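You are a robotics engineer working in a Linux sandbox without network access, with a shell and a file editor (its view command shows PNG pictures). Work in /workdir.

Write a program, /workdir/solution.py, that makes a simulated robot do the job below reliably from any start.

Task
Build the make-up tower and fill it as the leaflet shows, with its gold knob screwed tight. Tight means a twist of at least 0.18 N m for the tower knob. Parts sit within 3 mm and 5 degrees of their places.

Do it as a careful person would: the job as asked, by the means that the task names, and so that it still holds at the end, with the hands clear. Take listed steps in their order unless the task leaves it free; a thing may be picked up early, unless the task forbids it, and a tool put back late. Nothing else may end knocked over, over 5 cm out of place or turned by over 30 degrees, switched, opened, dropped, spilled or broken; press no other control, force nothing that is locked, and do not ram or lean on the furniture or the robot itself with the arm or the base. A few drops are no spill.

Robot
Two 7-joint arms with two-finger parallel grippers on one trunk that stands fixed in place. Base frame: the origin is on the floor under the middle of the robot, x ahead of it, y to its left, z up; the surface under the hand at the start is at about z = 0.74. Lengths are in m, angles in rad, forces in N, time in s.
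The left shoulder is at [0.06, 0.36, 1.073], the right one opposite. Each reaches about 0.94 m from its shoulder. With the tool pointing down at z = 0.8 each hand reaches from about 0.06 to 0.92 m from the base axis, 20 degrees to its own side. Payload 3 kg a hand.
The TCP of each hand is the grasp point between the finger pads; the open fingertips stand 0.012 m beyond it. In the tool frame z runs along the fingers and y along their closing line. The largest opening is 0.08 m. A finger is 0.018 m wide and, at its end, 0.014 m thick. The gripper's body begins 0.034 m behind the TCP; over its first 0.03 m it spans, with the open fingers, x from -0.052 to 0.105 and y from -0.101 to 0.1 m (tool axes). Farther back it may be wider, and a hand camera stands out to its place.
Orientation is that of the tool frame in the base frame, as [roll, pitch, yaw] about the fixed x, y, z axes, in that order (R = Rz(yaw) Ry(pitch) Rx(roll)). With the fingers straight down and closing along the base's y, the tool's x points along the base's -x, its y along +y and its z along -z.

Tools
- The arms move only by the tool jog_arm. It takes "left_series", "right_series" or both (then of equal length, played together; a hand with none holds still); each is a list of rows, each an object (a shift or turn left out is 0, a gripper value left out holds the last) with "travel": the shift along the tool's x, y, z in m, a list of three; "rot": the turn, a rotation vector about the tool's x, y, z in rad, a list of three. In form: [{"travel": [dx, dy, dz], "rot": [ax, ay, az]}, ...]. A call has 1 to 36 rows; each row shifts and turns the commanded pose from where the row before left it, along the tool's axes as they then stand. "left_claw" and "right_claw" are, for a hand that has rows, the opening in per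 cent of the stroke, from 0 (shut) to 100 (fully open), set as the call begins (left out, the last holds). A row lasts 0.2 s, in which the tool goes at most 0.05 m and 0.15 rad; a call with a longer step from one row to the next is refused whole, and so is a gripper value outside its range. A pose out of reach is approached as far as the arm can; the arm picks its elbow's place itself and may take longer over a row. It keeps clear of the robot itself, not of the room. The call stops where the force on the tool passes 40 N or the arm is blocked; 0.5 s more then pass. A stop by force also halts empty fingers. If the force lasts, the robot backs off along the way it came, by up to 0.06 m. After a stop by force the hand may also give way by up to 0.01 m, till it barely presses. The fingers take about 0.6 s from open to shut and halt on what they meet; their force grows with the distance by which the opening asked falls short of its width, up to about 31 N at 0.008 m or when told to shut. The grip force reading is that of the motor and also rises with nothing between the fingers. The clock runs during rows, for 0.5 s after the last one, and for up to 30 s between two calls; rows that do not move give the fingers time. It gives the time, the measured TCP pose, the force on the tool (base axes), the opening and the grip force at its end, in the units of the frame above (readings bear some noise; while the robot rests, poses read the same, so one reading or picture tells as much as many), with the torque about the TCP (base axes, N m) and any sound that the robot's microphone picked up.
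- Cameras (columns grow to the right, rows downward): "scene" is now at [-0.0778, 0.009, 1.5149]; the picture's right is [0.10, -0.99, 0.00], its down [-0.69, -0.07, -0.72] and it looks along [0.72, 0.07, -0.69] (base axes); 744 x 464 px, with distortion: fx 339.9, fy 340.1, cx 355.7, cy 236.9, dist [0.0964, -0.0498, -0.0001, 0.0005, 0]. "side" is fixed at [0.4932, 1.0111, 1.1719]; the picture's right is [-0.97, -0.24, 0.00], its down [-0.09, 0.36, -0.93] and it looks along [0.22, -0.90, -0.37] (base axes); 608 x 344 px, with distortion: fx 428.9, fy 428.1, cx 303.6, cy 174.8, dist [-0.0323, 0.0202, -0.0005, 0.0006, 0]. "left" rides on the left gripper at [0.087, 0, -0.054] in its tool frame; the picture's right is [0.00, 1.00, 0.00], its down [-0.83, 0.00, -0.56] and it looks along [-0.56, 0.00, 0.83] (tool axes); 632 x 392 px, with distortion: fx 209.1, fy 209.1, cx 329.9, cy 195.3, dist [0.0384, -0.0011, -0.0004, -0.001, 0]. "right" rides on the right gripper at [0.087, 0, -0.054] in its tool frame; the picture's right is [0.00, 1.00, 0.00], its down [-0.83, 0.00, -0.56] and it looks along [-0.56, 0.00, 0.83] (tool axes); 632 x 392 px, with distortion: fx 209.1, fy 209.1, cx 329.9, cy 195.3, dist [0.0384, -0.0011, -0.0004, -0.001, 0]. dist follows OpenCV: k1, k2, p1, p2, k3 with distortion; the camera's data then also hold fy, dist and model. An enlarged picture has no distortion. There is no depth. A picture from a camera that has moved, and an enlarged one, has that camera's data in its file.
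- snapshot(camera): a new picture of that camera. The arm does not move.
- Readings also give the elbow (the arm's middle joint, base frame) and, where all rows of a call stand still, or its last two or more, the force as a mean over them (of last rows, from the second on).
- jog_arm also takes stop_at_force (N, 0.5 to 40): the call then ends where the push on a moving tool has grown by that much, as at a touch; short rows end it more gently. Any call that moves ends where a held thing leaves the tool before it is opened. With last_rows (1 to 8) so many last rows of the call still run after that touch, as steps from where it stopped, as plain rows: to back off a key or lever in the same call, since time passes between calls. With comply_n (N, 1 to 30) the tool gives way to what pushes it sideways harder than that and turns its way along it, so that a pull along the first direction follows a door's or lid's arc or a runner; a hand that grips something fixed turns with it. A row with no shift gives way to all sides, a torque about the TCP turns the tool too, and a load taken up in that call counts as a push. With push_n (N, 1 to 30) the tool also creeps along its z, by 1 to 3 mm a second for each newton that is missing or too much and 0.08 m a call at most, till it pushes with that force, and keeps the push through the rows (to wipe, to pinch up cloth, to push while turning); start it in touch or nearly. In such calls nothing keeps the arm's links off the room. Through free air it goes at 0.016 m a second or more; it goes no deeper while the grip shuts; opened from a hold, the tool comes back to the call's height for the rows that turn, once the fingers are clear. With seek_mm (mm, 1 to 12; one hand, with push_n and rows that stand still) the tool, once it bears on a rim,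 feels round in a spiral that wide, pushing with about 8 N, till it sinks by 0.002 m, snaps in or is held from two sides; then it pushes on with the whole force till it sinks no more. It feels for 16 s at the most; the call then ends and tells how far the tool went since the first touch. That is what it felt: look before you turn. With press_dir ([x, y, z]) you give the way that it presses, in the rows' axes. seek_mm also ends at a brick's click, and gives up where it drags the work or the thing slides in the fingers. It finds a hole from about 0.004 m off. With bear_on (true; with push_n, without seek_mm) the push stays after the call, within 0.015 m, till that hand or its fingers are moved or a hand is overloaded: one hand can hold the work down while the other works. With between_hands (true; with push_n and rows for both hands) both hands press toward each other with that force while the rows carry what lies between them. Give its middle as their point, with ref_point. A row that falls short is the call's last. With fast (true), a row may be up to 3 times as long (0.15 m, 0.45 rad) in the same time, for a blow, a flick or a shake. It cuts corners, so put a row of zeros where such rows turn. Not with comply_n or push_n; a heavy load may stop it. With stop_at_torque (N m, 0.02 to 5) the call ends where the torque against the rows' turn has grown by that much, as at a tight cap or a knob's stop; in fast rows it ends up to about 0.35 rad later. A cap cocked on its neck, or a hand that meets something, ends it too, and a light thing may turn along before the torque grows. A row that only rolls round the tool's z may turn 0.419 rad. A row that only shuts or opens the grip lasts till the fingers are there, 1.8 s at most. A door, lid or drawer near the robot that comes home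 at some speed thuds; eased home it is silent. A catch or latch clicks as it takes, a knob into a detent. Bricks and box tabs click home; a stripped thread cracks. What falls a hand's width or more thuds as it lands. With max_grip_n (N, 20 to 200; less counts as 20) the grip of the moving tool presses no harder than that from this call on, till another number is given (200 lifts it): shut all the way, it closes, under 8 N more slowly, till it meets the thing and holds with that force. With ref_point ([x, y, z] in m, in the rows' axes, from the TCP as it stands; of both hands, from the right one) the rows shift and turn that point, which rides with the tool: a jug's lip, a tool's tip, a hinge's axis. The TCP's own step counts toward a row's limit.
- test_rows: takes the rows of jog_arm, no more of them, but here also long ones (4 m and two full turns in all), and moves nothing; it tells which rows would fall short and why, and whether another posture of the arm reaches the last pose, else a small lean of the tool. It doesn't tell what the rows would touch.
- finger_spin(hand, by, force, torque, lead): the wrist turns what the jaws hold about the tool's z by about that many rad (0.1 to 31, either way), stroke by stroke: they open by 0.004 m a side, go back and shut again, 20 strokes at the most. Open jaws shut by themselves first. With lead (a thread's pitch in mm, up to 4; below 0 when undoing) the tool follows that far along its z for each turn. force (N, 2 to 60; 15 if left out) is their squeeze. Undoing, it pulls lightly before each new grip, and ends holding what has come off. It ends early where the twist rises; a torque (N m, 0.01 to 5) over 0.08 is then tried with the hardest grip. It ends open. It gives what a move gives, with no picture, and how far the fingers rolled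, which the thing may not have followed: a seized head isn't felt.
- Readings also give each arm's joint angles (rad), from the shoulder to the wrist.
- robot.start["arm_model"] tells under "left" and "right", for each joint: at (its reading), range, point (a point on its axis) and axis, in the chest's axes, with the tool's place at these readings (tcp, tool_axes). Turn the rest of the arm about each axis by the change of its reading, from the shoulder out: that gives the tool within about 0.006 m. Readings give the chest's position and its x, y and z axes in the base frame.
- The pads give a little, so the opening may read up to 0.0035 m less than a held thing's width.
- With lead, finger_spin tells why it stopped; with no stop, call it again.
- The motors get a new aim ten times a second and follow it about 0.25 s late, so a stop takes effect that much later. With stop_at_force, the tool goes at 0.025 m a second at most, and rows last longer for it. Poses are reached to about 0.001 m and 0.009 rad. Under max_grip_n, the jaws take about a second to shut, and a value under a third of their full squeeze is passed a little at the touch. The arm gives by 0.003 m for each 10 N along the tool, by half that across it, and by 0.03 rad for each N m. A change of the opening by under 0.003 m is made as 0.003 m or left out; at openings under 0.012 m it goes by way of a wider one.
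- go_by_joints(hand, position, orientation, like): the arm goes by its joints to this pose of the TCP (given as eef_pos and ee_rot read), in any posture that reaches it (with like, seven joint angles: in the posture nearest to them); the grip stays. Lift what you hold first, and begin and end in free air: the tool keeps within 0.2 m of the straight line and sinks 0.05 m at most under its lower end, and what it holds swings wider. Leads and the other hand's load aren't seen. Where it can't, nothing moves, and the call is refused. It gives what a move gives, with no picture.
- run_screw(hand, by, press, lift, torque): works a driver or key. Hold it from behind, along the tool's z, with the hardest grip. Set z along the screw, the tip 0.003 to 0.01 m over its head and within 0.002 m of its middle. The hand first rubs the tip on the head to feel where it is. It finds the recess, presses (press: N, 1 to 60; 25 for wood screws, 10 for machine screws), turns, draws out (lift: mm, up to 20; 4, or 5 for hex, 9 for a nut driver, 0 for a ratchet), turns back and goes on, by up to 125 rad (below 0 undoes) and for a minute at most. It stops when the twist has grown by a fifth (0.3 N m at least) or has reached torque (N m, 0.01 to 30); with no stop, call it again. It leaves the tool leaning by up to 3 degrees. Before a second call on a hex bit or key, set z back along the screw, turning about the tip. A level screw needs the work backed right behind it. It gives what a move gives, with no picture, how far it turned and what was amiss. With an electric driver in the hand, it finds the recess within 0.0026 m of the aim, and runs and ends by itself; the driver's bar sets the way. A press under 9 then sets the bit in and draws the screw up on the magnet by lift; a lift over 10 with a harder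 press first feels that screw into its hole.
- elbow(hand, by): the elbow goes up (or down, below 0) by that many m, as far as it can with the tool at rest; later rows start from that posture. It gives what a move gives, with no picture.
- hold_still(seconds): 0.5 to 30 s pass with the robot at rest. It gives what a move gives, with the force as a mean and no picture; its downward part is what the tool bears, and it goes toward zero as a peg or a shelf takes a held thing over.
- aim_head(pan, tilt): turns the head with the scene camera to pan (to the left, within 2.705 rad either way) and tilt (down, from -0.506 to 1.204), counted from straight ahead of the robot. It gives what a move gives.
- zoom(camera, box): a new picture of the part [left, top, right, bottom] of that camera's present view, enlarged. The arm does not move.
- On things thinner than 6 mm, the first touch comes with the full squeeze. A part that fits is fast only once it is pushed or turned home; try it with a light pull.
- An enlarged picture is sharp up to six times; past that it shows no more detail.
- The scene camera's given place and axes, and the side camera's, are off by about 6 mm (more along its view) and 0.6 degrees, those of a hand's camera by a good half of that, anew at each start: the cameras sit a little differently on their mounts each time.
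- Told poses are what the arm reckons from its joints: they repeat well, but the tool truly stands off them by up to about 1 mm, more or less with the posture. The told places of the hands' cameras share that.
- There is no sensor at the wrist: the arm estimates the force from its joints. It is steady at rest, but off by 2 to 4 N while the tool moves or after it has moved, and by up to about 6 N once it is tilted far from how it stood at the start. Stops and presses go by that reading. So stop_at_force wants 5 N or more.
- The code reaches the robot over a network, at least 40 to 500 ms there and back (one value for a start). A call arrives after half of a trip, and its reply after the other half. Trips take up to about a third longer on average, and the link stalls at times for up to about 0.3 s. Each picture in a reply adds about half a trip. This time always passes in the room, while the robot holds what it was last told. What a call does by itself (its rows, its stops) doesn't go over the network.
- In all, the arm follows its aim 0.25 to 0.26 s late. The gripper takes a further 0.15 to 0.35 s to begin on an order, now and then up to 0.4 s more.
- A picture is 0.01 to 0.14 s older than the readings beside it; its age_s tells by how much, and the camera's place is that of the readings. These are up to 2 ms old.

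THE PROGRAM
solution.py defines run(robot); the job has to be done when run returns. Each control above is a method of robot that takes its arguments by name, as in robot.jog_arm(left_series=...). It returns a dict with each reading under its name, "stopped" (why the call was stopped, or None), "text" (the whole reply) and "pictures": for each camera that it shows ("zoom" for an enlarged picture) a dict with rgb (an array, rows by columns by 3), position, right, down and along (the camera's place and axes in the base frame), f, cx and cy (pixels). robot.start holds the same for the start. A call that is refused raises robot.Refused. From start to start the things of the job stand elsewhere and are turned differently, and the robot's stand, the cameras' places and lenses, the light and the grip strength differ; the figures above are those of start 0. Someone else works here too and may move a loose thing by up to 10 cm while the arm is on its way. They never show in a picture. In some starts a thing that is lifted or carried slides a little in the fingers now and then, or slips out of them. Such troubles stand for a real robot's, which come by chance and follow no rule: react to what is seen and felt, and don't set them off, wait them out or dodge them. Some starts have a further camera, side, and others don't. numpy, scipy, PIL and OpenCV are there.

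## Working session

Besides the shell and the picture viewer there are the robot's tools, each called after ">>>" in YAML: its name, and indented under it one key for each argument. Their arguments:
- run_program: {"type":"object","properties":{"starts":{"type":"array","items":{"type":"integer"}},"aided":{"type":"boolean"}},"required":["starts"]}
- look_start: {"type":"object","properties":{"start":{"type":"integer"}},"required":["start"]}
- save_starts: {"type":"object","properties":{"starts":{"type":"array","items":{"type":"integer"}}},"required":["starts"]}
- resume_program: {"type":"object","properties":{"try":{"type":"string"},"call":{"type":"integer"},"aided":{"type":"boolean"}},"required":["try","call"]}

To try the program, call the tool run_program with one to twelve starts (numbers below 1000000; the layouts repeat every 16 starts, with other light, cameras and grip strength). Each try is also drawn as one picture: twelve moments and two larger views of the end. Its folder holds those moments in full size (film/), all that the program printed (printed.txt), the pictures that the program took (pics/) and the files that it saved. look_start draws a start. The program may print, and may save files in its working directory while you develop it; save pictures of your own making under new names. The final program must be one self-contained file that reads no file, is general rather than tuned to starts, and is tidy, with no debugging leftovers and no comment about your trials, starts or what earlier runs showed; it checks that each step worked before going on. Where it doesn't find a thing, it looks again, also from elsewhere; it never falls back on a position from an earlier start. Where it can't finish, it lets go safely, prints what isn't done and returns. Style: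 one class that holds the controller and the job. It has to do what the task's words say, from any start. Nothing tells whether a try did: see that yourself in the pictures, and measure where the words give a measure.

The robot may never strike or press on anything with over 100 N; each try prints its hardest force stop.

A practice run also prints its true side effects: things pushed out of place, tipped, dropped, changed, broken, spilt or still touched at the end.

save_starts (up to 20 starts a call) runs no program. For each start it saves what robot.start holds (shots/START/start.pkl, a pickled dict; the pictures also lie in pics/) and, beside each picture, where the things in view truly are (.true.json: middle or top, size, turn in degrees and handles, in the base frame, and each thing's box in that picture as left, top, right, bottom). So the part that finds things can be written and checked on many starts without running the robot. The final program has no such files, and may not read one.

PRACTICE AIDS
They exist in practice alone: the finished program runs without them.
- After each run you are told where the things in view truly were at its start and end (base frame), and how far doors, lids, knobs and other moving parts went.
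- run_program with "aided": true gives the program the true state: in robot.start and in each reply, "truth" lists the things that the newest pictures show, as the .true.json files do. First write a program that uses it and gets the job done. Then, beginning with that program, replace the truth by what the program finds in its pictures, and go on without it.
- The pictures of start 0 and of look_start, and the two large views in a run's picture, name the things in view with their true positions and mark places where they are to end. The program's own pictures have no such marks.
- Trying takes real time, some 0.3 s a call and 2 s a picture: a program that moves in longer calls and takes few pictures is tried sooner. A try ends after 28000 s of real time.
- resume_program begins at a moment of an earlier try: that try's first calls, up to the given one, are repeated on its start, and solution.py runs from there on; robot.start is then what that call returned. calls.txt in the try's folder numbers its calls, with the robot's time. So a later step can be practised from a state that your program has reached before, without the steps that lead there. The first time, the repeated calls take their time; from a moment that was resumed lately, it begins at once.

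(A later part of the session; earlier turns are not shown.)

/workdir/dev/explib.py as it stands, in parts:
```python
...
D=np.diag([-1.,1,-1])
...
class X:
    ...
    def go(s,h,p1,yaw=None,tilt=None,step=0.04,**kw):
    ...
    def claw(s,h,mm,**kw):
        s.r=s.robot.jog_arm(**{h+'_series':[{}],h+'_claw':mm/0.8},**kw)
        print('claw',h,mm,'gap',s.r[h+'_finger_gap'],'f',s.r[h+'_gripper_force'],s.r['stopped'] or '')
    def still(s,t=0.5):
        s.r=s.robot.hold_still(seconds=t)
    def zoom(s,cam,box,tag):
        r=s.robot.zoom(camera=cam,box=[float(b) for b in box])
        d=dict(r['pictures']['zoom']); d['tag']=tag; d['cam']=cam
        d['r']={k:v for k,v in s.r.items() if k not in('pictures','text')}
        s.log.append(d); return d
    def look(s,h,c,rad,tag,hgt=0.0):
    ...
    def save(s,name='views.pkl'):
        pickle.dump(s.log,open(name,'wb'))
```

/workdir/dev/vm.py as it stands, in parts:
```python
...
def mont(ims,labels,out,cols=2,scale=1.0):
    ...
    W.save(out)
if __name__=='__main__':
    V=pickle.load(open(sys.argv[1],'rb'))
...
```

View /tmp/m.png

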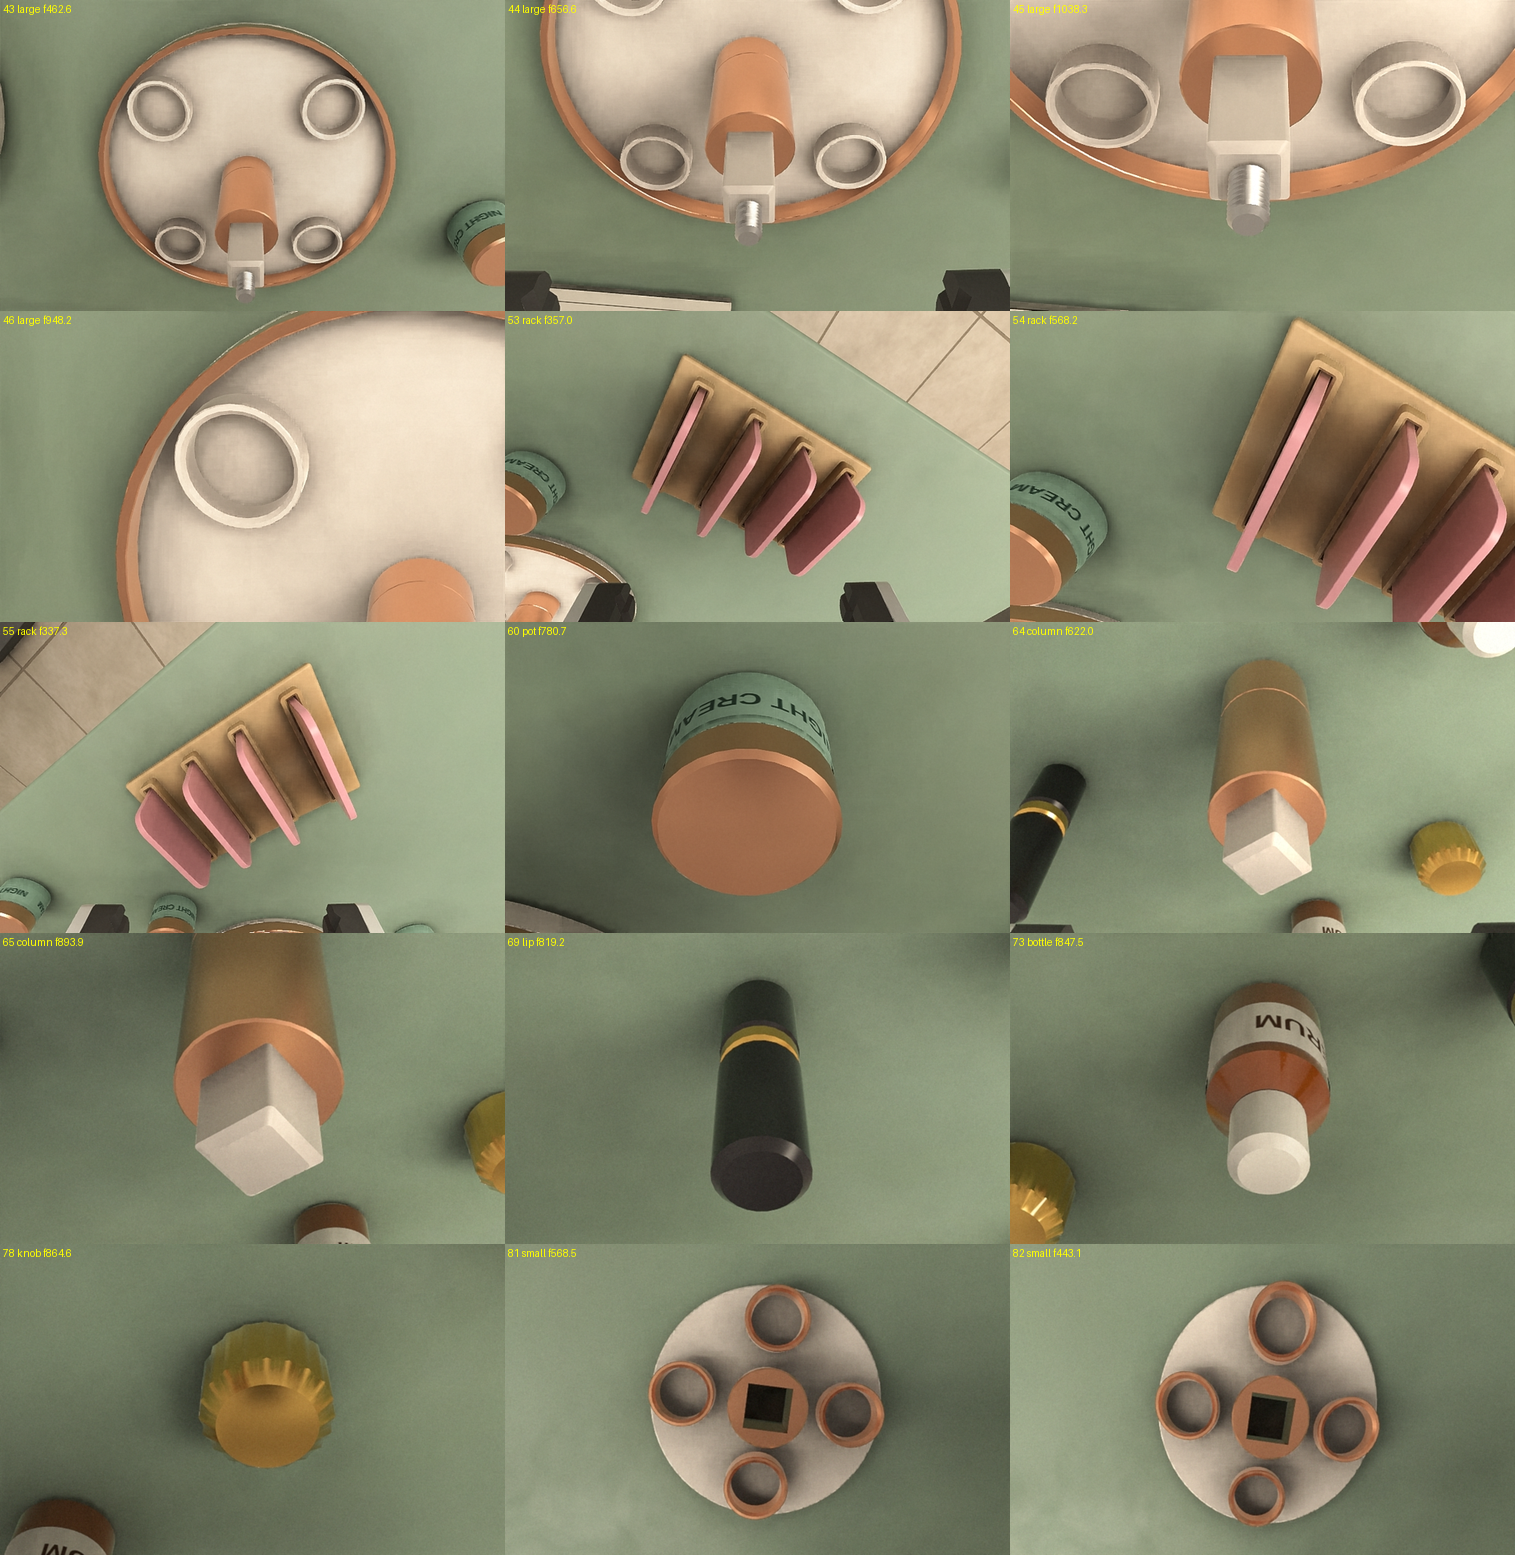

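```bash
cd /workdir; cat > dev/eng.py <<'EOF'
"""dev engine: parametric edge models fitted to many views (mm units for shapes)"""
import numpy as np, cv2
from types import SimpleNamespace as NS
from scipy.spatial.transform import Rotation as Rot
def rotz(a): 
    c,s=np.cos(a),np.sin(a); return np.array([[c,-s,0],[s,c,0],[0,0,1.]])
def rv(v): return Rot.from_rotvec(v).as_matrix()
def mkview(d):
    return NS(img=cv2.GaussianBlur(d['rgb'].astype(np.float32),(0,0),0.8),rgb=d['rgb'],R=np.array([d['right'],d['down'],d['along']]).T,p=np.array(d['position'],float),f=d['f'],c=np.array([d['cx'],d['cy']]),cam=d.get('cam'),r=d.get('r'))
def corrected(v,c):
    w=NS(**vars(v)); w.p=v.p+v.R@c[:3]; w.R=v.R@rv(c[3:6]); 
    if len(c)>6: w.c=v.c+c[6:8]
    return w
def project(v,P):
    q=(P-v.p)@v.R
    return q[...,:2]/q[...,2:]*v.f+v.c
class M:
    def __init__(s): s.P=[];s.T=[];s.tag=[];s.rounds=[];s.blocks=[];s.sil=[]
    def circle(s,r,z,at=(0,0),n=48,tag=''):
        a=np.arange(n)*2*np.pi/n+0.013
        s.P.append(np.c_[at[0]+r*np.cos(a),at[1]+r*np.sin(a),np.full(n,z)]); s.T.append(np.c_[-np.sin(a),np.cos(a),0*a]); s.tag+=[tag]*n
    def line(s,a,b,n=8,tag='',turn=0,trim=0.1):
        a=rotz(turn)@np.array(a,float);b=rotz(turn)@np.array(b,float); t=np.linspace(trim,1-trim,n)[:,None]
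        s.P.append(a+(b-a)*t); s.T.append(np.tile((b-a)/np.linalg.norm(b-a),(n,1))); s.tag+=[tag]*n
    def rect(s,x0,x1,hy,z,turn=0,n=(8,8),tag='',trim=(0.1,0.2)):
        for y in(-hy,hy): s.line((x0,y,z),(x1,y,z),n[0],tag,turn,trim[0])
        for x in(x0,x1): s.line((x,-hy,z),(x,hy,z),n[1],tag+'e',turn,trim[1])
    def round(s,r,z0,z1,at=(0,0),hole=0,top=None,sil=0,tag=''):
        s.rounds.append((at[0],at[1],z0,z1,r,r if top is None else top,hole))
        if sil: s.sil.append((at,r,z0,z1,sil,tag))
    def block(s,x0,x1,hy,z0,z1,turn=0):
        s.blocks.append((turn,x0,x1,-hy,hy,z0,z1))
    def samples(s,eye):
        P=list(s.P);T=list(s.T);tag=list(s.tag)
        for at,r,z0,z1,n,tg in s.sil:
            d=eye[:2]-at; D=np.hypot(*d); a0=np.arctan2(d[1],d[0]); da=np.arccos(min(1,r/D))
            for a in(a0-da,a0+da):
                z=z0+(z1-z0)*np.linspace(0.08,0.92,n)
                P.append(np.c_[np.full(n,at[0]+r*np.cos(a)),np.full(n,at[1]+r*np.sin(a)),z]);T.append(np.tile([0,0,1.],(n,1)));tag+=[tg]*n
        return np.vstack(P),np.vstack(T),np.array(tag)
    def hidden(s,P,eye,m=0.12):
        d=eye-P; d=d/np.linalg.norm(d,axis=1,keepdims=True); d=np.where(abs(d)<1e-9,1e-9,d)
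        hid=np.zeros(len(P),bool)
        for x,y,z0,z1,r0,r1,h in s.rounds:
            ta,tb=(z0+m-P[:,2])/d[:,2],(z1-m-P[:,2])/d[:,2]
            t0=np.maximum(np.minimum(ta,tb),0);t1=np.maximum(ta,tb)
            o=P[:,:2]-(x,y);k=(r1-r0)/(z1-z0); ra=r0-m+k*(P[:,2]-z0); rb=k*d[:,2]
            A=(d[:,:2]**2).sum(1);B=(o*d[:,:2]).sum(1);C=(o**2).sum(1)
            tm=np.clip(-(B-ra*rb)/(A-rb**2+1e-12),t0,t1)
            f=lambda t:A*t*t+2*B*t+C
            g=lambda t:f(t)-(ra+rb*t)**2
            hid|=(t1>t0)&(np.minimum(np.minimum(g(t0),g(t1)),g(tm))<0)&((h==0)|(np.maximum(f(t0),f(t1))>(h+m)**2))
        for turn,x0,x1,y0,y1,z0,z1 in s.blocks:
            R=rotz(turn);o=P@R;e=d@R;e=np.where(abs(e)<1e-9,1e-9,e)
            ta=(np.array([x0,y0,z0])+m-o)/e;tb=(np.array([x1,y1,z1])-m-o)/e
            hid|=np.maximum(np.minimum(ta,tb).max(1),0)<np.maximum(ta,tb).min(1)
        return hid
def find_edges(v,uv,n,rng,thr=3.0):
    s=np.arange(-rng-1.5,rng+1.51,0.5)
    t=np.c_[-n[:,1],n[:,0]]
    prof=0
    for k in(-1.5,0,1.5):
        g=(uv+k*t)[:,None]+n[:,None]*s[None,:,None]
        prof=prof+cv2.remap(v.img,g[...,0].astype(np.float32),g[...,1].astype(np.float32),cv2.INTER_CUBIC,borderMode=cv2.BORDER_REPLICATE)/3
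    G=np.linalg.norm(prof[:,2:]-prof[:,:-2],axis=2); s=s[1:-1]
    pk=(G[:,1:-1]>=G[:,2:])&(G[:,1:-1]>G[:,:-2])&(G[:,1:-1]>thr)
    sc=pk*np.sqrt(G[:,1:-1])*np.exp(-0.5*(s[1:-1]/(0.6*rng))**2)
    j=sc.argmax(1)+1;i=np.arange(len(uv))
    a,b,c=G[i,j-1],G[i,j],G[i,j+1]
    off=s[j]+0.25*(a-c)/np.minimum(a-2*b+c,-1e-6)
    return off,np.where(sc.max(1)>0,b,0)
def fit(predict,x0,sig,views,ranges=(12,8,5,3,2,2),verbose=True,step=None):
    """predict(x,i,vis)->(view,worldP,worldT,visible,tags)"""
    x=np.array(x0,float); sig=np.array(sig,float)
    for rng in ranges:
        H=np.diag(1/sig**2); g=-(x-x0)/sig**2; info=[]
        for i in range(len(views)):
            v,P,T,vis,tag,dep=predict(x,i,True)
            uv=project(v,P); t=project(v,P+T*1e-4)-uv; ln=np.linalg.norm(t,axis=1); t/=ln[:,None]; n=np.c_[t[:,1],-t[:,0]]
            h,w=v.img.shape[:2]
            ok=vis&(uv[:,0]>4)&(uv[:,0]<w-5)&(uv[:,1]>4)&(uv[:,1]<h-5)&(((P-v.p)@v.R)[:,2]>0.01)
            if ok.sum()<3: info.append(None); continue
            off,st=find_edges(v,uv[ok],n[ok],rng)
            J=np.zeros((ok.sum(),len(x)))
            for k in dep:
                e=sig[k]*1e-3; y=x.copy(); y[k]+=e
                v2,P2=predict(y,i,False)[:2]
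                J[:,k]=((project(v2,P2[ok])-uv[ok])*n[ok]).sum(1)/e
            W=(st>0)*np.minimum(st/15,1)/(1+(off/(0.3*rng))**2)/0.5**2
            H+=J.T@(J*W[:,None]); g+=J.T@(W*off)
            info.append(NS(v=v,uv=uv[ok],n=n[ok],off=off,st=st,tag=tag[ok]))
        x=x+np.linalg.solve(H,g)
    return x,np.sqrt(np.diag(np.linalg.inv(H))),info
def draw(inf,scale=1):
    im=cv2.resize(inf.v.rgb,None,fx=scale,fy=scale,interpolation=cv2.INTER_CUBIC)
    for u,o,s in zip(inf.uv,inf.off,inf.st):
        col=(0,200,255) if s>0 and abs(o)<1 else (255,0,0)
        cv2.circle(im,tuple(np.round(((u+0.5)*scale-0.5)*16).astype(int)),14,col,-1,cv2.LINE_AA,4)
    return im
def report(info):
    I=[i for i in info if i is not None]
    tag=np.concatenate([i.tag for i in I]);off=np.concatenate([i.off for i in I]);st=np.concatenate([i.st for i in I])
    print('  '.join(f"{t}:n{(tag==t).sum()} in{np.mean((st[tag==t]>0)&(abs(off[tag==t])<1)):.2f} st{np.median(st[tag==t]):.0f} mad{np.median(abs(off[(tag==t)&(st>0)])) if ((tag==t)&(st>0)).any() else -1:.2f};" for t in sorted(set(tag))))
EOF
cat > dev/g0.py <<'EOF'
import sys; sys.path.insert(0,'dev')
from eng import *; import pickle; from vm import mont
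V=pickle.load(open('runs/005_start0/views.pkl','rb'))
# orthographic back-projection at a height, for first guesses
def ortho(i,c,z,half,px=0.25):
    v=mkview(V[i]); a=np.arange(-half,half,px)*1e-3
    X,Y=np.meshgrid(a,a); P=np.stack([c[0]-Y,c[1]-X,np.full_like(X,z)],-1); uv=project(v,P).astype(np.float32)
    im=cv2.remap(v.rgb,uv[...,0],uv[...,1],cv2.INTER_LINEAR)
    for k in range(0,len(a),int(10/px)): im[k,::4]=(0,0,255); im[::4,k]=(0,0,255)
    return im
mont([ortho(3,(0.778,0.111),0.764,120,0.333),ortho(27,(0.778,0.111),0.764,120,0.333)],[0,1],'/tmp/m.png')
EOF
python3 dev/g0.py
```

```text
(no output)
```

View /tmp/m.png

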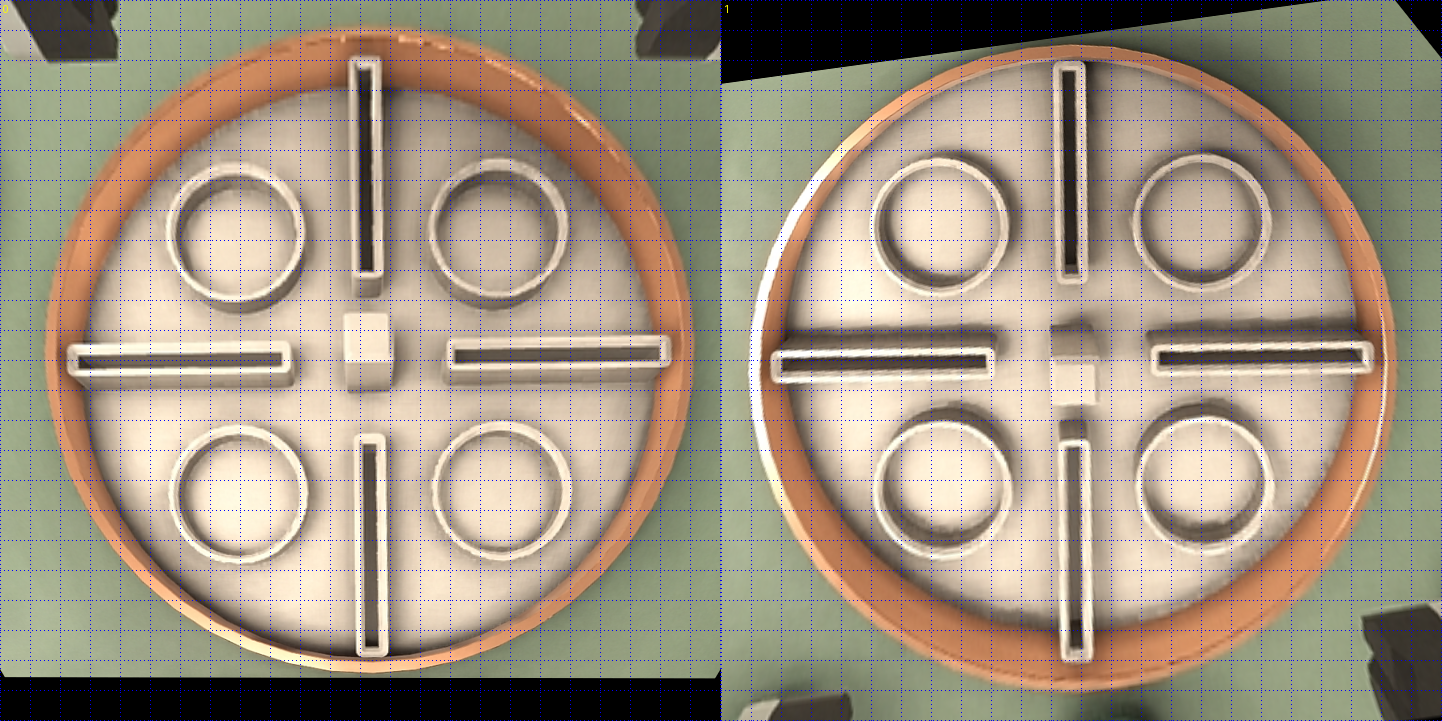

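```bash
cd /workdir; cat > dev/g1.py <<'EOF'
import sys; sys.path.insert(0,'dev')
from eng import *; import pickle; from vm import mont
V=pickle.load(open('runs/005_start0/views.pkl','rb'))
def base(d):
    m=M()
    m.circle(d.R,d.H,n=72,tag='rimo'); m.circle(d.Ri,d.H,n=72,tag='rimi'); m.circle(d.Ri,d.F,n=72,tag='rimf'); m.circle(d.Rp,d.F,n=72,tag='plate'); m.circle(d.Rp,0,n=72,tag='foot')
    m.round(d.R,0,d.F); m.round(d.R,d.F-1,d.H,hole=d.Ri)
    for k in range(4):
        a=k*np.pi/2; at=(d.rc*np.cos(a+np.pi/4),d.rc*np.sin(a+np.pi/4))
        m.circle(d.ro,d.rh,at,32,'ringo'); m.circle(d.ri,d.rh,at,32,'ringi'); m.round(d.ro,d.F,d.rh,at,hole=d.ri)
        m.rect(d.so0,d.so1,d.sow,d.sh,a,(12,3),'sloto',(0.06,0.3)); m.rect(d.si0,d.si1,d.siw,d.sh,a,(12,2),'sloti',(0.06,0.35)); m.block(d.so0,d.so1,d.sow,d.F,d.sh,a)
        m.line((d.pw,-d.pw,d.ph),(d.pw,d.pw,d.ph),5,'peg',a,0.2); m.line((d.pt,-d.pt,34),(d.pt,d.pt,34),5,'pegtop',a,0.2)
    m.block(-d.pw,d.pw,d.pw,d.F,d.ph); m.block(-d.pt,d.pt,d.pt,d.F,34)
    return m
def solve(build,dims,dsig,idx,pose0,cam0,camsig,ranges,posesig=(3,3,1,20,1e-3,1e-3),kin=0.0):
    views=[mkview(V[i]) for i in idx]; names=list(dims); nd=len(names)
    groups=[];gi=[]
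    for v in views:
        for k,g in enumerate(groups):
            if np.linalg.norm(g.p-v.p)<0.003: gi.append(k);break
        else: groups.append(v); gi.append(len(groups)-1)
    x0=np.r_[[dims[k] for k in names],pose0,cam0,np.zeros(3*len(groups))]
    sig=np.r_[[dsig.get(k,dsig['*']) for k in names],posesig,camsig,np.full(3*len(groups),kin+1e-6)]
    def predict(x,i,vis):
        m=build(NS(**dict(zip(names,x[:nd])))); p=x[nd:nd+6]; c=x[nd+6:nd+14]; o=nd+14+3*gi[i]
        v=corrected(views[i],np.r_[c[:6]*1e-3,c[6:]]); v.p=v.p+x[o:o+3]*1e-3
        R=rv([p[4]*1e-3,p[5]*1e-3,0])@rotz(p[3]*1e-3); eye=(v.p*1e3-p[:3])@R
        P,T,tag=m.samples(eye)
        return v,(P@R.T+p[:3])*1e-3,T@R.T,(~m.hidden(P,eye) if vis else None),tag,[k for k in list(range(nd+14))+[o,o+1,o+2] if sig[k]>2e-3]
    x,s,info=fit(predict,x0,sig,views,ranges)
    print(' '.join(f'{k}={a:.2f}({b:.2f})' for k,a,b in zip(names,x,s)))
    print('pose',x[nd:nd+6].round(2),'cam',x[nd+6:nd+14].round(2),s[nd+6:nd+14].round(2)); 
    if kin: print('kin',x[nd+14:].reshape(-1,3).round(2).tolist())
    report(info)
    return dict(zip(names,x[:nd])),x[nd:nd+6],x[nd+6:nd+14],info
if __name__=='__main__':
    dims=dict(R=110,Rp=110,Ri=106.5,H=26,F=10,rc=63,ro=24,ri=21.5,rh=18,so0=26,so1=104,sow=5.2,si0=29,si1=101,siw=2.7,sh=22,pw=8,pt=7,ph=33)
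    wide=[3,11,19,27]; al=[i for i in range(3,35) if V[i]['tag']=='base']
    d,p,c,info=solve(base,dims,{'*':1e-4},wide,[778,111,740,17,0,0],np.zeros(8),[4,4,4,6,6,6,1e-3,1e-3],(25,20,15,12,10,8,6))
    d,p,c,info=solve(base,d,{'*':1,'R':1e-4},wide,p,c,[4,4,4,6,6,6,1e-3,1e-3],(8,6,6,5,4,3,3))
    d,p,c,info=solve(base,d,{'*':1,'R':1e-4},al,p,c,[4,4,4,6,6,6,1,1],(5,4,3,3,2,2),kin=0.2)
    mont([draw(info[i]) for i in(0,1,2,5,12,19)],range(6),'/tmp/m.png')
    pickle.dump((d,p,c),open('dev/base_fit.pkl','wb'))
EOF
time python3 dev/g1.py
```

```text
R=110.00(0.00) Rp=110.00(0.00) Ri=106.50(0.00) H=26.00(0.00) F=10.00(0.00) rc=63.00(0.00) ro=24.00(0.00) ri=21.50(0.00) rh=18.00(0.00) so0=26.00(0.00) so1=104.00(0.00) sow=5.20(0.00) si0=29.00(0.00) si1=101.00(0.00) siw=2.70(0.00) sh=22.00(0.00) pw=8.00(0.00) pt=7.00(0.00) ph=33.00(0.00)
pose [778.83 111.14 740.97   7.04   0.     0.  ] cam [  3.42  -2.47  -3.36 -13.3   -3.89   5.31   0.     0.  ] [0.48 0.53 0.78 0.3  3.01 4.37 0.   0.  ]
peg:n80 in0.88 st39 mad0.48;  pegtop:n80 in0.28 st41 mad1.68;  rimf:n268 in0.34 st24 mad1.39;  rimi:n288 in0.51 st40 mad0.96;  rimo:n269 in0.30 st19 mad1.64;  ringi:n512 in0.45 st69 mad1.14;  ringo:n512 in0.36 st66 mad1.50;  sloti:n384 in0.80 st98 mad0.53;  slotie:n64 in0.44 st92 mad1.21;  sloto:n384 in0.63 st72 mad0.87;  slotoe:n96 in0.39 st63 mad1.24;
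R=110.00(0.00) Rp=109.69(0.04) Ri=109.97(0.02) H=27.98(0.10) F=10.22(0.11) rc=65.80(0.02) ro=23.84(0.02) ri=22.39(0.02) rh=18.26(0.10) so0=27.35(0.05) so1=106.21(0.06) sow=5.65(0.02) si0=30.30(0.06) si1=105.39(0.06) siw=2.41(0.02) sh=23.05(0.09) pw=8.09(0.04) pt=8.09(0.04) ph=33.95(0.13)
pose [778.8  111.25 741.63   6.81   0.     0.  ] cam [  2.96   0.07 -10.14  -4.23  -0.51   7.3    0.     0.  ] [0.48 0.53 0.78 0.37 2.96 4.34 0.   0.  ]
peg:n80 in0.96 st37 mad0.21;  pegtop:n80 in0.96 st37 mad0.22;  plate:n268 in0.57 st18 mad0.65;  rimf:n268 in0.56 st17 mad0.63;  rimi:n288 in1.00 st33 mad0.24;  rimo:n288 in1.00 st33 mad0.24;  ringi:n512 in0.67 st66 mad0.72;  ringo:n512 in0.51 st70 mad0.98;  sloti:n384 in0.98 st98 mad0.36;  slotie:n64 in0.91 st79 mad0.51;  sloto:n384 in0.92 st65 mad0.27;  slotoe:n96 in0.85 st62 mad0.46;
R=110.00(0.00) Rp=109.45(0.02) Ri=109.99(0.01) H=27.75(0.03) F=10.26(0.04) rc=65.93(0.01) ro=23.86(0.01) ri=22.57(0.01) rh=17.98(0.03) so0=27.43(0.02) so1=105.73(0.03) sow=5.63(0.01) si0=30.30(0.02) si1=105.69(0.03) siw=2.40(0.01) sh=22.96(0.03) pw=8.06(0.01) pt=8.06(0.01) ph=34.00(0.03)
pose [778.81 111.27 741.65   8.2    0.     0.  ] cam [ 2.74 -0.05 -9.92 -2.66 -0.24  6.31 -0.37 -0.62] [0.53 0.55 0.81 0.17 3.17 4.65 0.03 0.03]
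kin [[-0.04, -0.09, -0.15], [-0.06, 0.08, 0.23], [0.04, -0.03, 0.09], [0.06, 0.04, -0.18]]
peg:n400 in0.91 st32 mad0.13;  pegtop:n400 in0.91 st32 mad0.13;  plate:n642 in0.50 st14 mad0.74;  rimf:n642 in0.44 st14 mad0.77;  rimi:n604 in0.99 st30 mad0.18;  rimo:n603 in0.99 st30 mad0.17;  ringi:n1907 in0.56 st48 mad0.81;  ringo:n1899 in0.41 st47 mad1.09;  sloti:n1311 in0.92 st82 mad0.48;  slotie:n214 in0.94 st77 mad0.37;  sloto:n1325 in0.66 st54 mad0.56;  slotoe:n324 in0.70 st48 mad0.45;
real	0m10.466s
user	0m14.936s
sys	0m0.188s
```

View /tmp/m.png

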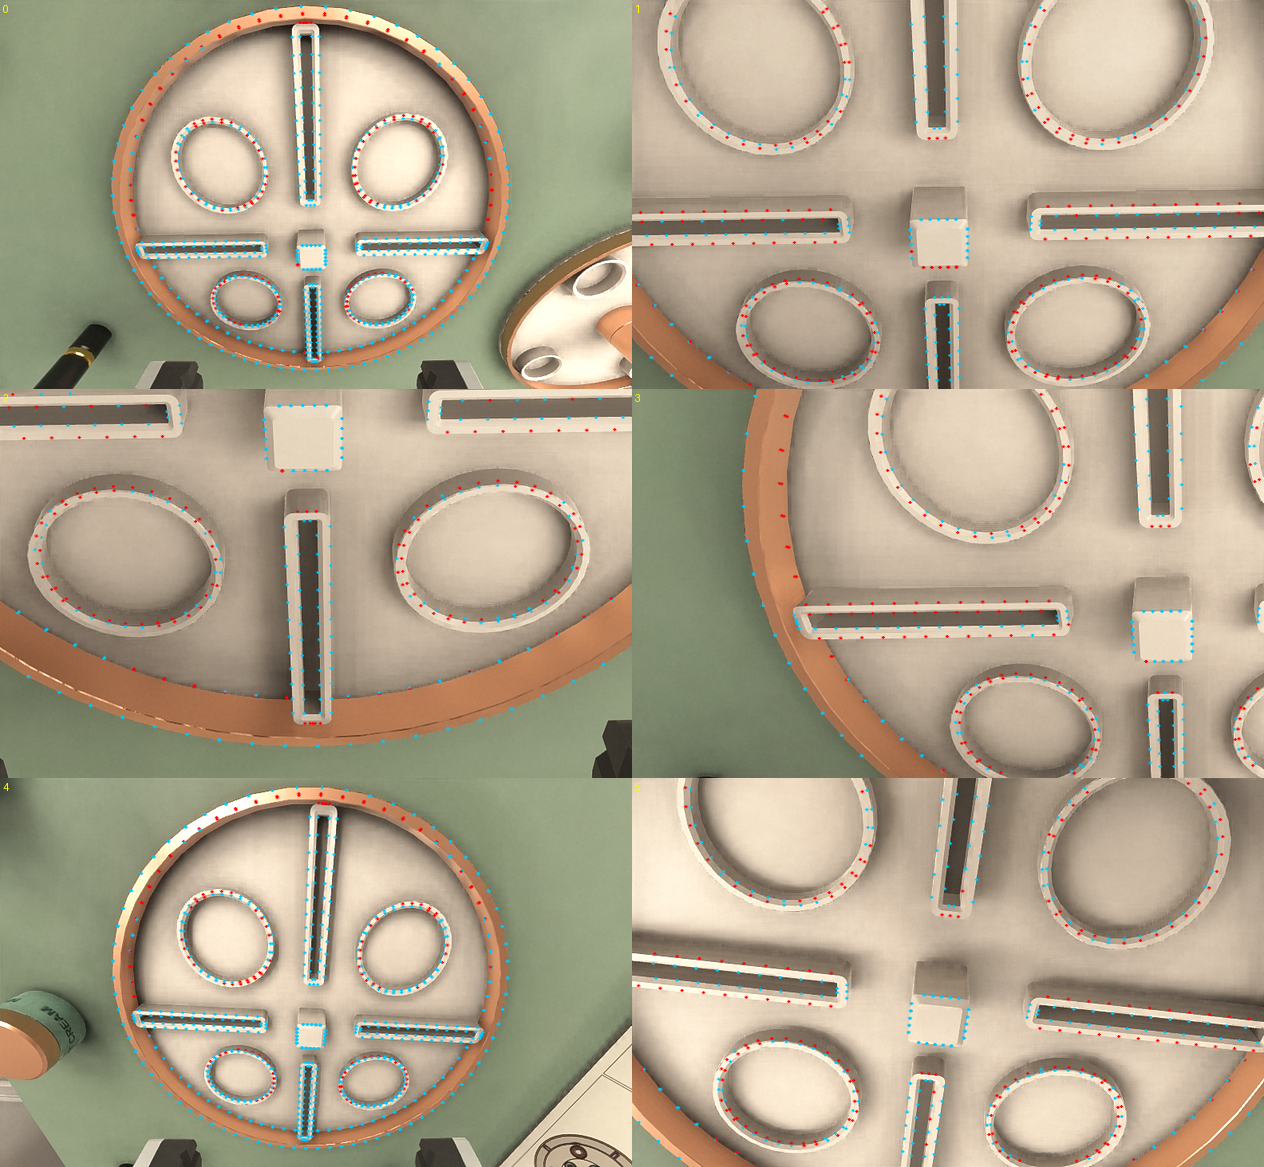

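```bash
cd /workdir; cat > dev/e2.py <<'EOF'
def run(robot):
    x=X(robot)
    x.go('left',[0.48,0.42,1.2],0,0); x.go('right',[0.48,-0.42,1.2],0,0)
    B=[0.804,0.08,0.74]
    for h,views in(('left',[([0.72,0.1,1.05],0,0),([0.76,0.1,0.95],0,0),([0.77,0.1,0.87],0,0),([0.78,0.09,0.81],0,0.1),([0.76,0.12,0.87],-1.5,0),([0.77,0.12,0.88],-3.1,0),([0.80,0.1,0.88],-3.1,-0.4),([0.72,0.15,0.9],0,0.3),([0.72,0.15,0.9],1.3,0)]),
                   ('right',[([0.68,0.0,1.05],0,0),([0.70,0.02,0.95],0,0),([0.72,0.03,0.87],0,0),([0.75,0.05,0.86],0.4,0.3),([0.72,0.03,0.87],1.5,0),([0.77,0.05,0.88],3.6,-0.4),([0.7,0.0,0.9],0,0.0),([0.7,0.0,0.9],-1,0.0)])):
        for p,yaw,tilt in views:
            x.go(h,p,yaw,tilt); x.still(1)
            x.look(h,B,0.112,'base',0.03); x.look(h,B,0.05,'base',0.03)
        x.go(h,[0.48,0.42 if h=='left' else -0.42,1.2],0,0)
    h='left'; yaw=np.radians(10)
    x.go(h,[0.79,0.08,0.9],yaw,0.3); x.claw(h,24)
    x.go(h,[0.804,0.08,0.80]); x.go(h,[0.804,0.08,0.772],stop_at_force=8); x.still()
    x.zoom(h,[200,180,460,340],'grasp')
    x.claw(h,0); x.still(); x.zoom(h,[200,180,460,340],'grasp')
    x.go(h,[0.804,0.08,0.782]); x.still(1); print(x.r['left_mean force'],x.r['left_finger_gap']); x.zoom(h,[0,0,632,392],'lift'); x.zoom('side',[150,100,450,270],'lift')
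    x.go(h,[0.73,0.04,0.782],yaw-0.7,0.3,step=0.02); x.still(1); x.zoom(h,[0,0,632,392],'lift')
    x.go(h,[0.73,0.04,0.768],stop_at_force=6); x.claw(h,24); x.go(h,[0.73,0.04,0.9]); x.zoom(h,[0,0,632,392],'after')
    x.zoom('scene',[300,100,440,200],'leaflet')
    x.save()
EOF
cat dev/explib.py dev/e2.py > solution.py
```

```text
(no output)
```

>>> run_program:
  starts: [15]
  aided: true

```text
start 15: the program ran to its end; ended at 157 s after 93 calls; force stops 0; side effects: none; picture: runs/006_start15/film.png
truly, at the start (base frame, m): tower base middle [0.804, 0.08, 0.757], turned -80.0 degrees; cream pot middle [0.886, 0.466, 0.76], turned -72.0 degrees; divider middle [0.621, 0.498, 0.771], turned 27.0 degrees; cream pot middle [0.631, 0.159, 0.76], turned 47.0 degrees; divider middle [0.637, 0.467, 0.771], turned 27.0 degrees; cream pot middle [0.71, 0.327, 0.76], turned -93.0 degrees; divider middle [0.653, 0.436, 0.771], turned 27.0 degrees; cream pot middle [0.596, 0.306, 0.76], turned 76.0 degrees; divider middle [0.669, 0.404, 0.771], turned 27.0 degrees; tower column middle [0.615, -0.059, 0.784], turned 24.0 degrees; large tier middle [0.845, 0.317, 0.791], turned 177.0 degrees; small tier middle [0.906, -0.253, 0.755], turned -20.0 degrees; serum bottle middle [0.79, -0.447, 0.767], turned 16.0 degrees; black lipstick middle [0.676, -0.13, 0.774], turned 171.0 degrees; serum bottle middle [0.738, -0.207, 0.767], turned -26.0 degrees; black lipstick middle [0.688, -0.281, 0.774], turned 151.0 degrees
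truly, at the end (base frame, m): tower base middle [0.731, 0.04, 0.757], turned -120.0 degrees; cream pot middle [0.886, 0.466, 0.76], turned -72.0 degrees; divider middle [0.621, 0.498, 0.771], turned 27.0 degrees; cream pot middle [0.631, 0.159, 0.76], turned 47.0 degrees; divider middle [0.637, 0.467, 0.771], turned 27.0 degrees; cream pot middle [0.71, 0.327, 0.76], turned -93.0 degrees; divider middle [0.653, 0.436, 0.771], turned 27.0 degrees; cream pot middle [0.596, 0.306, 0.76], turned 76.0 degrees; divider middle [0.669, 0.404, 0.771], turned 27.0 degrees; tower column middle [0.615, -0.059, 0.784], turned 24.0 degrees; large tier middle [0.845, 0.317, 0.791], turned 177.0 degrees; small tier middle [0.906, -0.253, 0.755], turned -20.0 degrees; serum bottle middle [0.79, -0.447, 0.767], turned 16.0 degrees; black lipstick middle [0.676, -0.13, 0.774], turned 171.0 degrees; serum bottle middle [0.738, -0.207, 0.767], turned -26.0 degrees; black lipstick middle [0.688, -0.281, 0.774], turned 151.0 degrees
.129, 0.604] 
go right [0.72 0.03 0.87] 0 0 err mm [0.  0.  1.1] rot [0.001 0.    0.   ] F [0.2, 0.0, -0.8] q [0.429, 0.944, 0.164, 1.145, -0.152, 1.065, 0.6] 
go right [0.75 0.05 0.86] 0.4 0.3 err mm [-0.1  0.4  0.5] rot [-0.001 -0.002  0.003] F [-1.6, 1.5, -1.0] q [0.407, 0.934, 0.185, 1.288, -0.298, 0.644, 0.305] 
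go right [0.72 0.03 0.87] 1.5 0 err mm [ 0.1 -0.6 -0.8] rot [ 0.     0.006 -0.001] F [-0.4, -1.3, -0.5] q [0.271, 0.991, 0.422, 1.127, -0.393, 1.103, -0.801] 
go right [0.77 0.05 0.88] 3.6 -0.4 err mm [0.8 0.4 0.9] rot [-0.003 -0.007  0.009] F [-0.2, 1.7, -1.5] q [0.087, 1.052, 0.651, 1.239, -0.867, 0.684, -2.66] 
go right [0.7 0.  0.9] 0 0.0 err mm [-0.1 -0.5  0.4] rot [ 0.002  0.003 -0.002] F [-0.7, 0.1, -1.2] q [0.342, 0.778, 0.229, 1.37, -0.183, 1.016, 0.607] 
go right [0.7 0.  0.9] -1 0.0 err mm [-0.1 -0.2 -0.1] rot [ 0.    -0.    -0.006] F [-1.4, 0.5, -1.8] q [0.48, 0.764, 0.044, 1.377, -0.035, 1.002, 1.536] 
go right [ 0.48 -0.42  1.2 ] 0 0 err mm [0.5 1.5 1.7] rot [-0.006  0.002  0.004] F [-0.2, -0.7, -1.1] q [0.103, -0.436, -0.195, 2.173, -0.087, 1.4, -0.063] 
go left [0.79 0.08 0.9 ] 0.17 0.3 err mm [ 0.7 -0.2  2.7] rot [-0.003 -0.001  0.002] F [-0.5, 0.3, 0.5] q [0.483, 0.805, -0.127, 1.386, -0.108, 0.705, 0.658] 
claw left 24 gap 0.0243 f 0.1 
go left [0.804 0.08  0.8  ] 0.17 0.3 err mm [ 0.2 -0.1 -0.4] rot [-0.002  0.002  0.002] F [0.1, 0.4, -0.3] q [0.464, 1.035, -0.122, 1.25, -0.103, 0.613, 0.667] 
go left [0.804 0.08  0.772] 0.17 0.3 err mm [0.2 0.2 0.2] rot [-0.002  0.002  0.002] F [-0.1, 0.9, 1.8] q [0.463, 1.093, -0.122, 1.218, -0.101, 0.586, 0.674] 
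claw left 0 gap 0.016 f 35.2 
go left [0.804 0.08  0.782] 0.17 0.3 err mm [ 0.   0.7 -0.5] rot [-0.004  0.001  0.001] F [0.0, -0.5, -10.1] q [0.463, 1.068, -0.12, 1.237, -0.101, 0.59, 0.67] 
[-0.15, -0.04, -9.64] 0.016
go left [0.73  0.04  0.782] -0.53 0.3 err mm [ 0.  -0.8  0.5] rot [-0.003 -0.006  0.002] F [0.7, 0.8, -8.8] q [0.3, 0.899, 0.154, 1.593, -0.22, 0.358, 0.049] 
go left [0.73  0.04  0.768] -0.53 0.3 err mm [-0.9  0.8  4.5] rot [ 0.003 -0.001 -0.006] F [-0.7, 0.1, -6.6] q [0.302, 0.918, 0.15, 1.585, -0.225, 0.354, 0.042] stopped in row 1 (left hand): the force on the tool changed by as much as was asked; the commanded pose now lies on the row's line, as far along as the tool got
claw left 24 gap 0.0236 f 0.0 
go left [0.73 0.04 0.9 ] -0.53 0.3 err mm [-0.5  0.1 -0.7] rot [ 0.004 -0.004  0.002] F [0.2, -0.1, -0.1] q [0.267, 0.672, 0.199, 1.656, -0.183, 0.527, 0.024]
```

```bash
cd /workdir; python3 - <<'EOF'
s=open('dev/eng.py').read()
# polarity: tag ending in '+' -> inside of the loop brighter, '-' -> darker
s=s.replace("""        for y in(-hy,hy): s.line((x0,y,z),(x1,y,z),n[0],tag,turn,trim[0])
        for x in(x0,x1): s.line((x,-hy,z),(x,hy,z),n[1],tag+'e',turn,trim[1])""","""        s.line((x0,-hy,z),(x1,-hy,z),n[0],tag,turn,trim[0]); s.line((x1,hy,z),(x0,hy,z),n[0],tag,turn,trim[0])
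        s.line((x1,-hy,z),(x1,hy,z),n[1],'e'+tag,turn,trim[1]); s.line((x0,hy,z),(x0,-hy,z),n[1],'e'+tag,turn,trim[1])""")
s=s.replace("def find_edges(v,uv,n,rng,thr=3.0):","def find_edges(v,uv,n,rng,pol,thr=3.0):")
s=s.replace("G=np.linalg.norm(prof[:,2:]-prof[:,:-2],axis=2); s=s[1:-1]","D=prof[:,2:]-prof[:,:-2]; G=np.linalg.norm(D,axis=2)*(D.sum(2)*pol[:,None]>=0); s=s[1:-1]")
s=s.replace("off,st=find_edges(v,uv[ok],n[ok],rng)","pol=np.array([{'+':1,'-':-1}.get(t[-1],0) for t in tag[ok]]); off,st=find_edges(v,uv[ok],n[ok],rng,pol)")
s=s.replace("c=np.array([d['cx'],d['cy']])","c=np.array([d['cx'],d['cy']])-0.5")
open('dev/eng.py','w').write(s)
s=open('dev/g1.py').read()
s=s.replace("'ringo'","'ringo+'").replace("'ringi'","'ringi-'").replace("'sloto'","'sloto+'").replace("'sloti'","'sloti-'").replace("'rimf'","'rimf+'")
s=s.replace("m.circle(d.Ri,d.H,n=72,tag='rimi'); ","").replace("; m.line((d.pt,-d.pt,34),(d.pt,d.pt,34),5,'pegtop',a,0.2)","").replace("; m.block(-d.pt,d.pt,d.pt,d.F,34)","").replace("'peg'","'peg+'")
s=s.replace("def solve(build,dims,dsig,idx,","def solve(V,build,dims,dsig,idx,").replace("V=pickle.load(open('runs/005_start0/views.pkl','rb'))\n","")
s=s[:s.index("if __name__")]+"""if __name__=='__main__':
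    dims=dict(R=109,Rp=108.5,Ri=105,H=26,F=10,rc=64.5,ro=24.5,ri=22,rh=18,so0=26.8,so1=105,sow=5.5,si0=29.7,si1=102,siw=2.4,sh=22,pw=8,ph=33.3)
    V=pickle.load(open('runs/006_start15/views.pkl','rb')); out={}
    for h in('left','right'):
        al=[i for i in range(len(V)) if V[i]['tag']=='base' and V[i]['cam']==h]; wide=al[::2]
        d,p,c,info=solve(V,base,dims,{'*':1e-4},wide,[804,80,740,174,0,0],np.zeros(8),[4,4,4,6,6,6,1e-3,1e-3],(25,20,15,12,10,8,6,5))
        d,p,c,info=solve(V,base,d,{'*':1},wide,p,c,[4,4,4,6,6,6,1e-3,1e-3],(6,6,5,4,3,3))
        d,p,c,info=solve(V,base,d,{'*':1},al,p,c,[4,4,4,6,6,6,1,1],(5,4,3,3,2,2),kin=0.2)
        dims=d; out[15,h]=(d,p,c)
    mont([draw(info[i]) for i in(0,1,4,5,10,11)],range(6),'/tmp/m.png')
    V=pickle.load(open('runs/005_start0/views.pkl','rb'))
    wide=[3,11,19,27]; al=[i for i in range(3,35) if V[i]['tag']=='base']
    d,p,c,info=solve(V,base,dims,{'*':1e-4},wide,[778,111,740,17,0,0],np.zeros(8),[4,4,4,6,6,6,1e-3,1e-3],(25,20,15,12,10,8,6,5))
    d,p,c,info=solve(V,base,d,{'*':1,'R':1e-4},al,p,c,[4,4,4,6,6,6,1,1],(5,4,3,3,2,2),kin=0.2); out[0,'left']=(d,p,c)
    pickle.dump(out,open('dev/base_fit.pkl','wb'))
"""
open('dev/g1.py','w').write(s)
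EOF
time python3 dev/g1.py | awk 'NR>6&&NR<11||NR>16&&NR<21||NR>23'
```

```text
R=109.65(0.10) Rp=108.50(1.00) Ri=103.79(0.10) H=25.30(0.42) F=13.00(0.42) rc=65.95(0.06) ro=24.64(0.02) ri=21.62(0.02) rh=17.70(0.42) so0=27.22(0.03) so1=105.00(1.00) sow=5.58(0.01) si0=30.19(0.04) si1=101.47(0.10) siw=2.43(0.01) sh=20.81(0.42) pw=8.04(0.02) ph=31.73(0.42)
pose [805.19  80.4  739.67 169.03   0.     0.  ] cam [-1.17 -5.79  6.07  0.42  2.83 -1.39  0.13 -0.12] [0.1  0.25 0.38 0.18 0.39 0.54 0.03 0.03]
kin [[-0.06, -0.53, -0.05], [-0.01, -0.1, -0.21], [0.05, 0.25, 0.02], [0.08, 0.12, -0.1], [-0.11, 0.12, 0.19], [0.07, -0.29, 0.03], [-0.04, 0.14, 0.13], [0.05, 0.14, -0.06], [-0.03, 0.15, 0.07]]
esloti-:n219 in0.87 st83 mad0.54;  esloto+:n216 in0.74 st48 mad0.63;  peg+:n360 in0.77 st28 mad0.16;  rimf+:n569 in0.61 st14 mad0.75;  rimo:n640 in0.97 st22 mad0.18;  ringi-:n2049 in0.81 st44 mad0.48;  ringo+:n2013 in0.81 st49 mad0.51;  sloti-:n1427 in0.83 st86 mad0.53;  sloto+:n1418 in0.74 st52 mad0.59;
R=109.80(0.12) Rp=108.50(1.00) Ri=103.69(0.12) H=25.23(0.42) F=13.02(0.42) rc=65.98(0.07) ro=24.66(0.03) ri=21.61(0.02) rh=17.70(0.42) so0=27.25(0.04) so1=105.00(1.00) sow=5.65(0.01) si0=30.24(0.04) si1=101.57(0.12) siw=2.41(0.01) sh=20.64(0.42) pw=8.08(0.02) ph=31.75(0.42)
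pose [805.46  79.27 739.31 162.41   0.     0.  ] cam [-1.11  2.86  1.76  6.08  2.29  4.63  0.16 -0.12] [0.12 0.27 0.42 0.17 0.4  0.56 0.03 0.03]
kin [[-0.15, 0.11, -0.01], [0.05, -0.09, -0.01], [-0.04, 0.27, -0.03], [0.15, -0.15, 0.03], [0.07, 0.07, 0.04], [-0.02, -0.14, 0.28], [0.05, -0.03, -0.22], [-0.11, -0.03, -0.07]]
esloti-:n201 in0.94 st82 mad0.41;  esloto+:n192 in0.66 st46 mad0.71;  peg+:n320 in0.81 st29 mad0.17;  rimf+:n511 in0.56 st14 mad0.76;  rimo:n622 in0.94 st23 mad0.17;  ringi-:n1905 in0.79 st40 mad0.55;  ringo+:n1888 in0.74 st45 mad0.59;  sloti-:n1346 in0.91 st86 mad0.46;  sloto+:n1331 in0.64 st52 mad0.72;
R=109.80(0.00) Rp=108.50(1.00) Ri=103.84(0.03) H=25.55(0.45) F=12.95(0.45) rc=66.14(0.01) ro=24.74(0.01) ri=21.67(0.01) rh=17.63(0.44) so0=27.38(0.02) so1=105.00(1.00) sow=5.64(0.01) si0=30.26(0.02) si1=101.69(0.03) siw=2.40(0.01) sh=20.62(0.44) pw=8.05(0.01) ph=31.62(0.45)
pose [778.8  111.28 741.24  11.81   0.     0.  ] cam [ 2.41 -1.89 -7.44 -4.19  1.68  3.21  0.09 -0.09] [0.53 0.6  0.88 0.17 3.19 4.67 0.03 0.03]
kin [[-0.05, -0.08, -0.17], [-0.05, 0.08, 0.26], [0.04, -0.04, 0.06], [0.06, 0.03, -0.15]]
esloti-:n218 in0.96 st87 mad0.25;  esloto+:n226 in0.62 st46 mad0.67;  peg+:n400 in0.77 st31 mad0.16;  rimf+:n651 in0.59 st10 mad0.76;  rimo:n603 in0.99 st30 mad0.16;  ringi-:n1894 in0.85 st42 mad0.45;  ringo+:n1862 in0.75 st48 mad0.58;  sloti-:n1333 in0.90 st82 mad0.48;  sloto+:n1334 in0.65 st54 mad0.58;
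real	0m36.325s
user	0m53.766s
sys	0m0.510s
```

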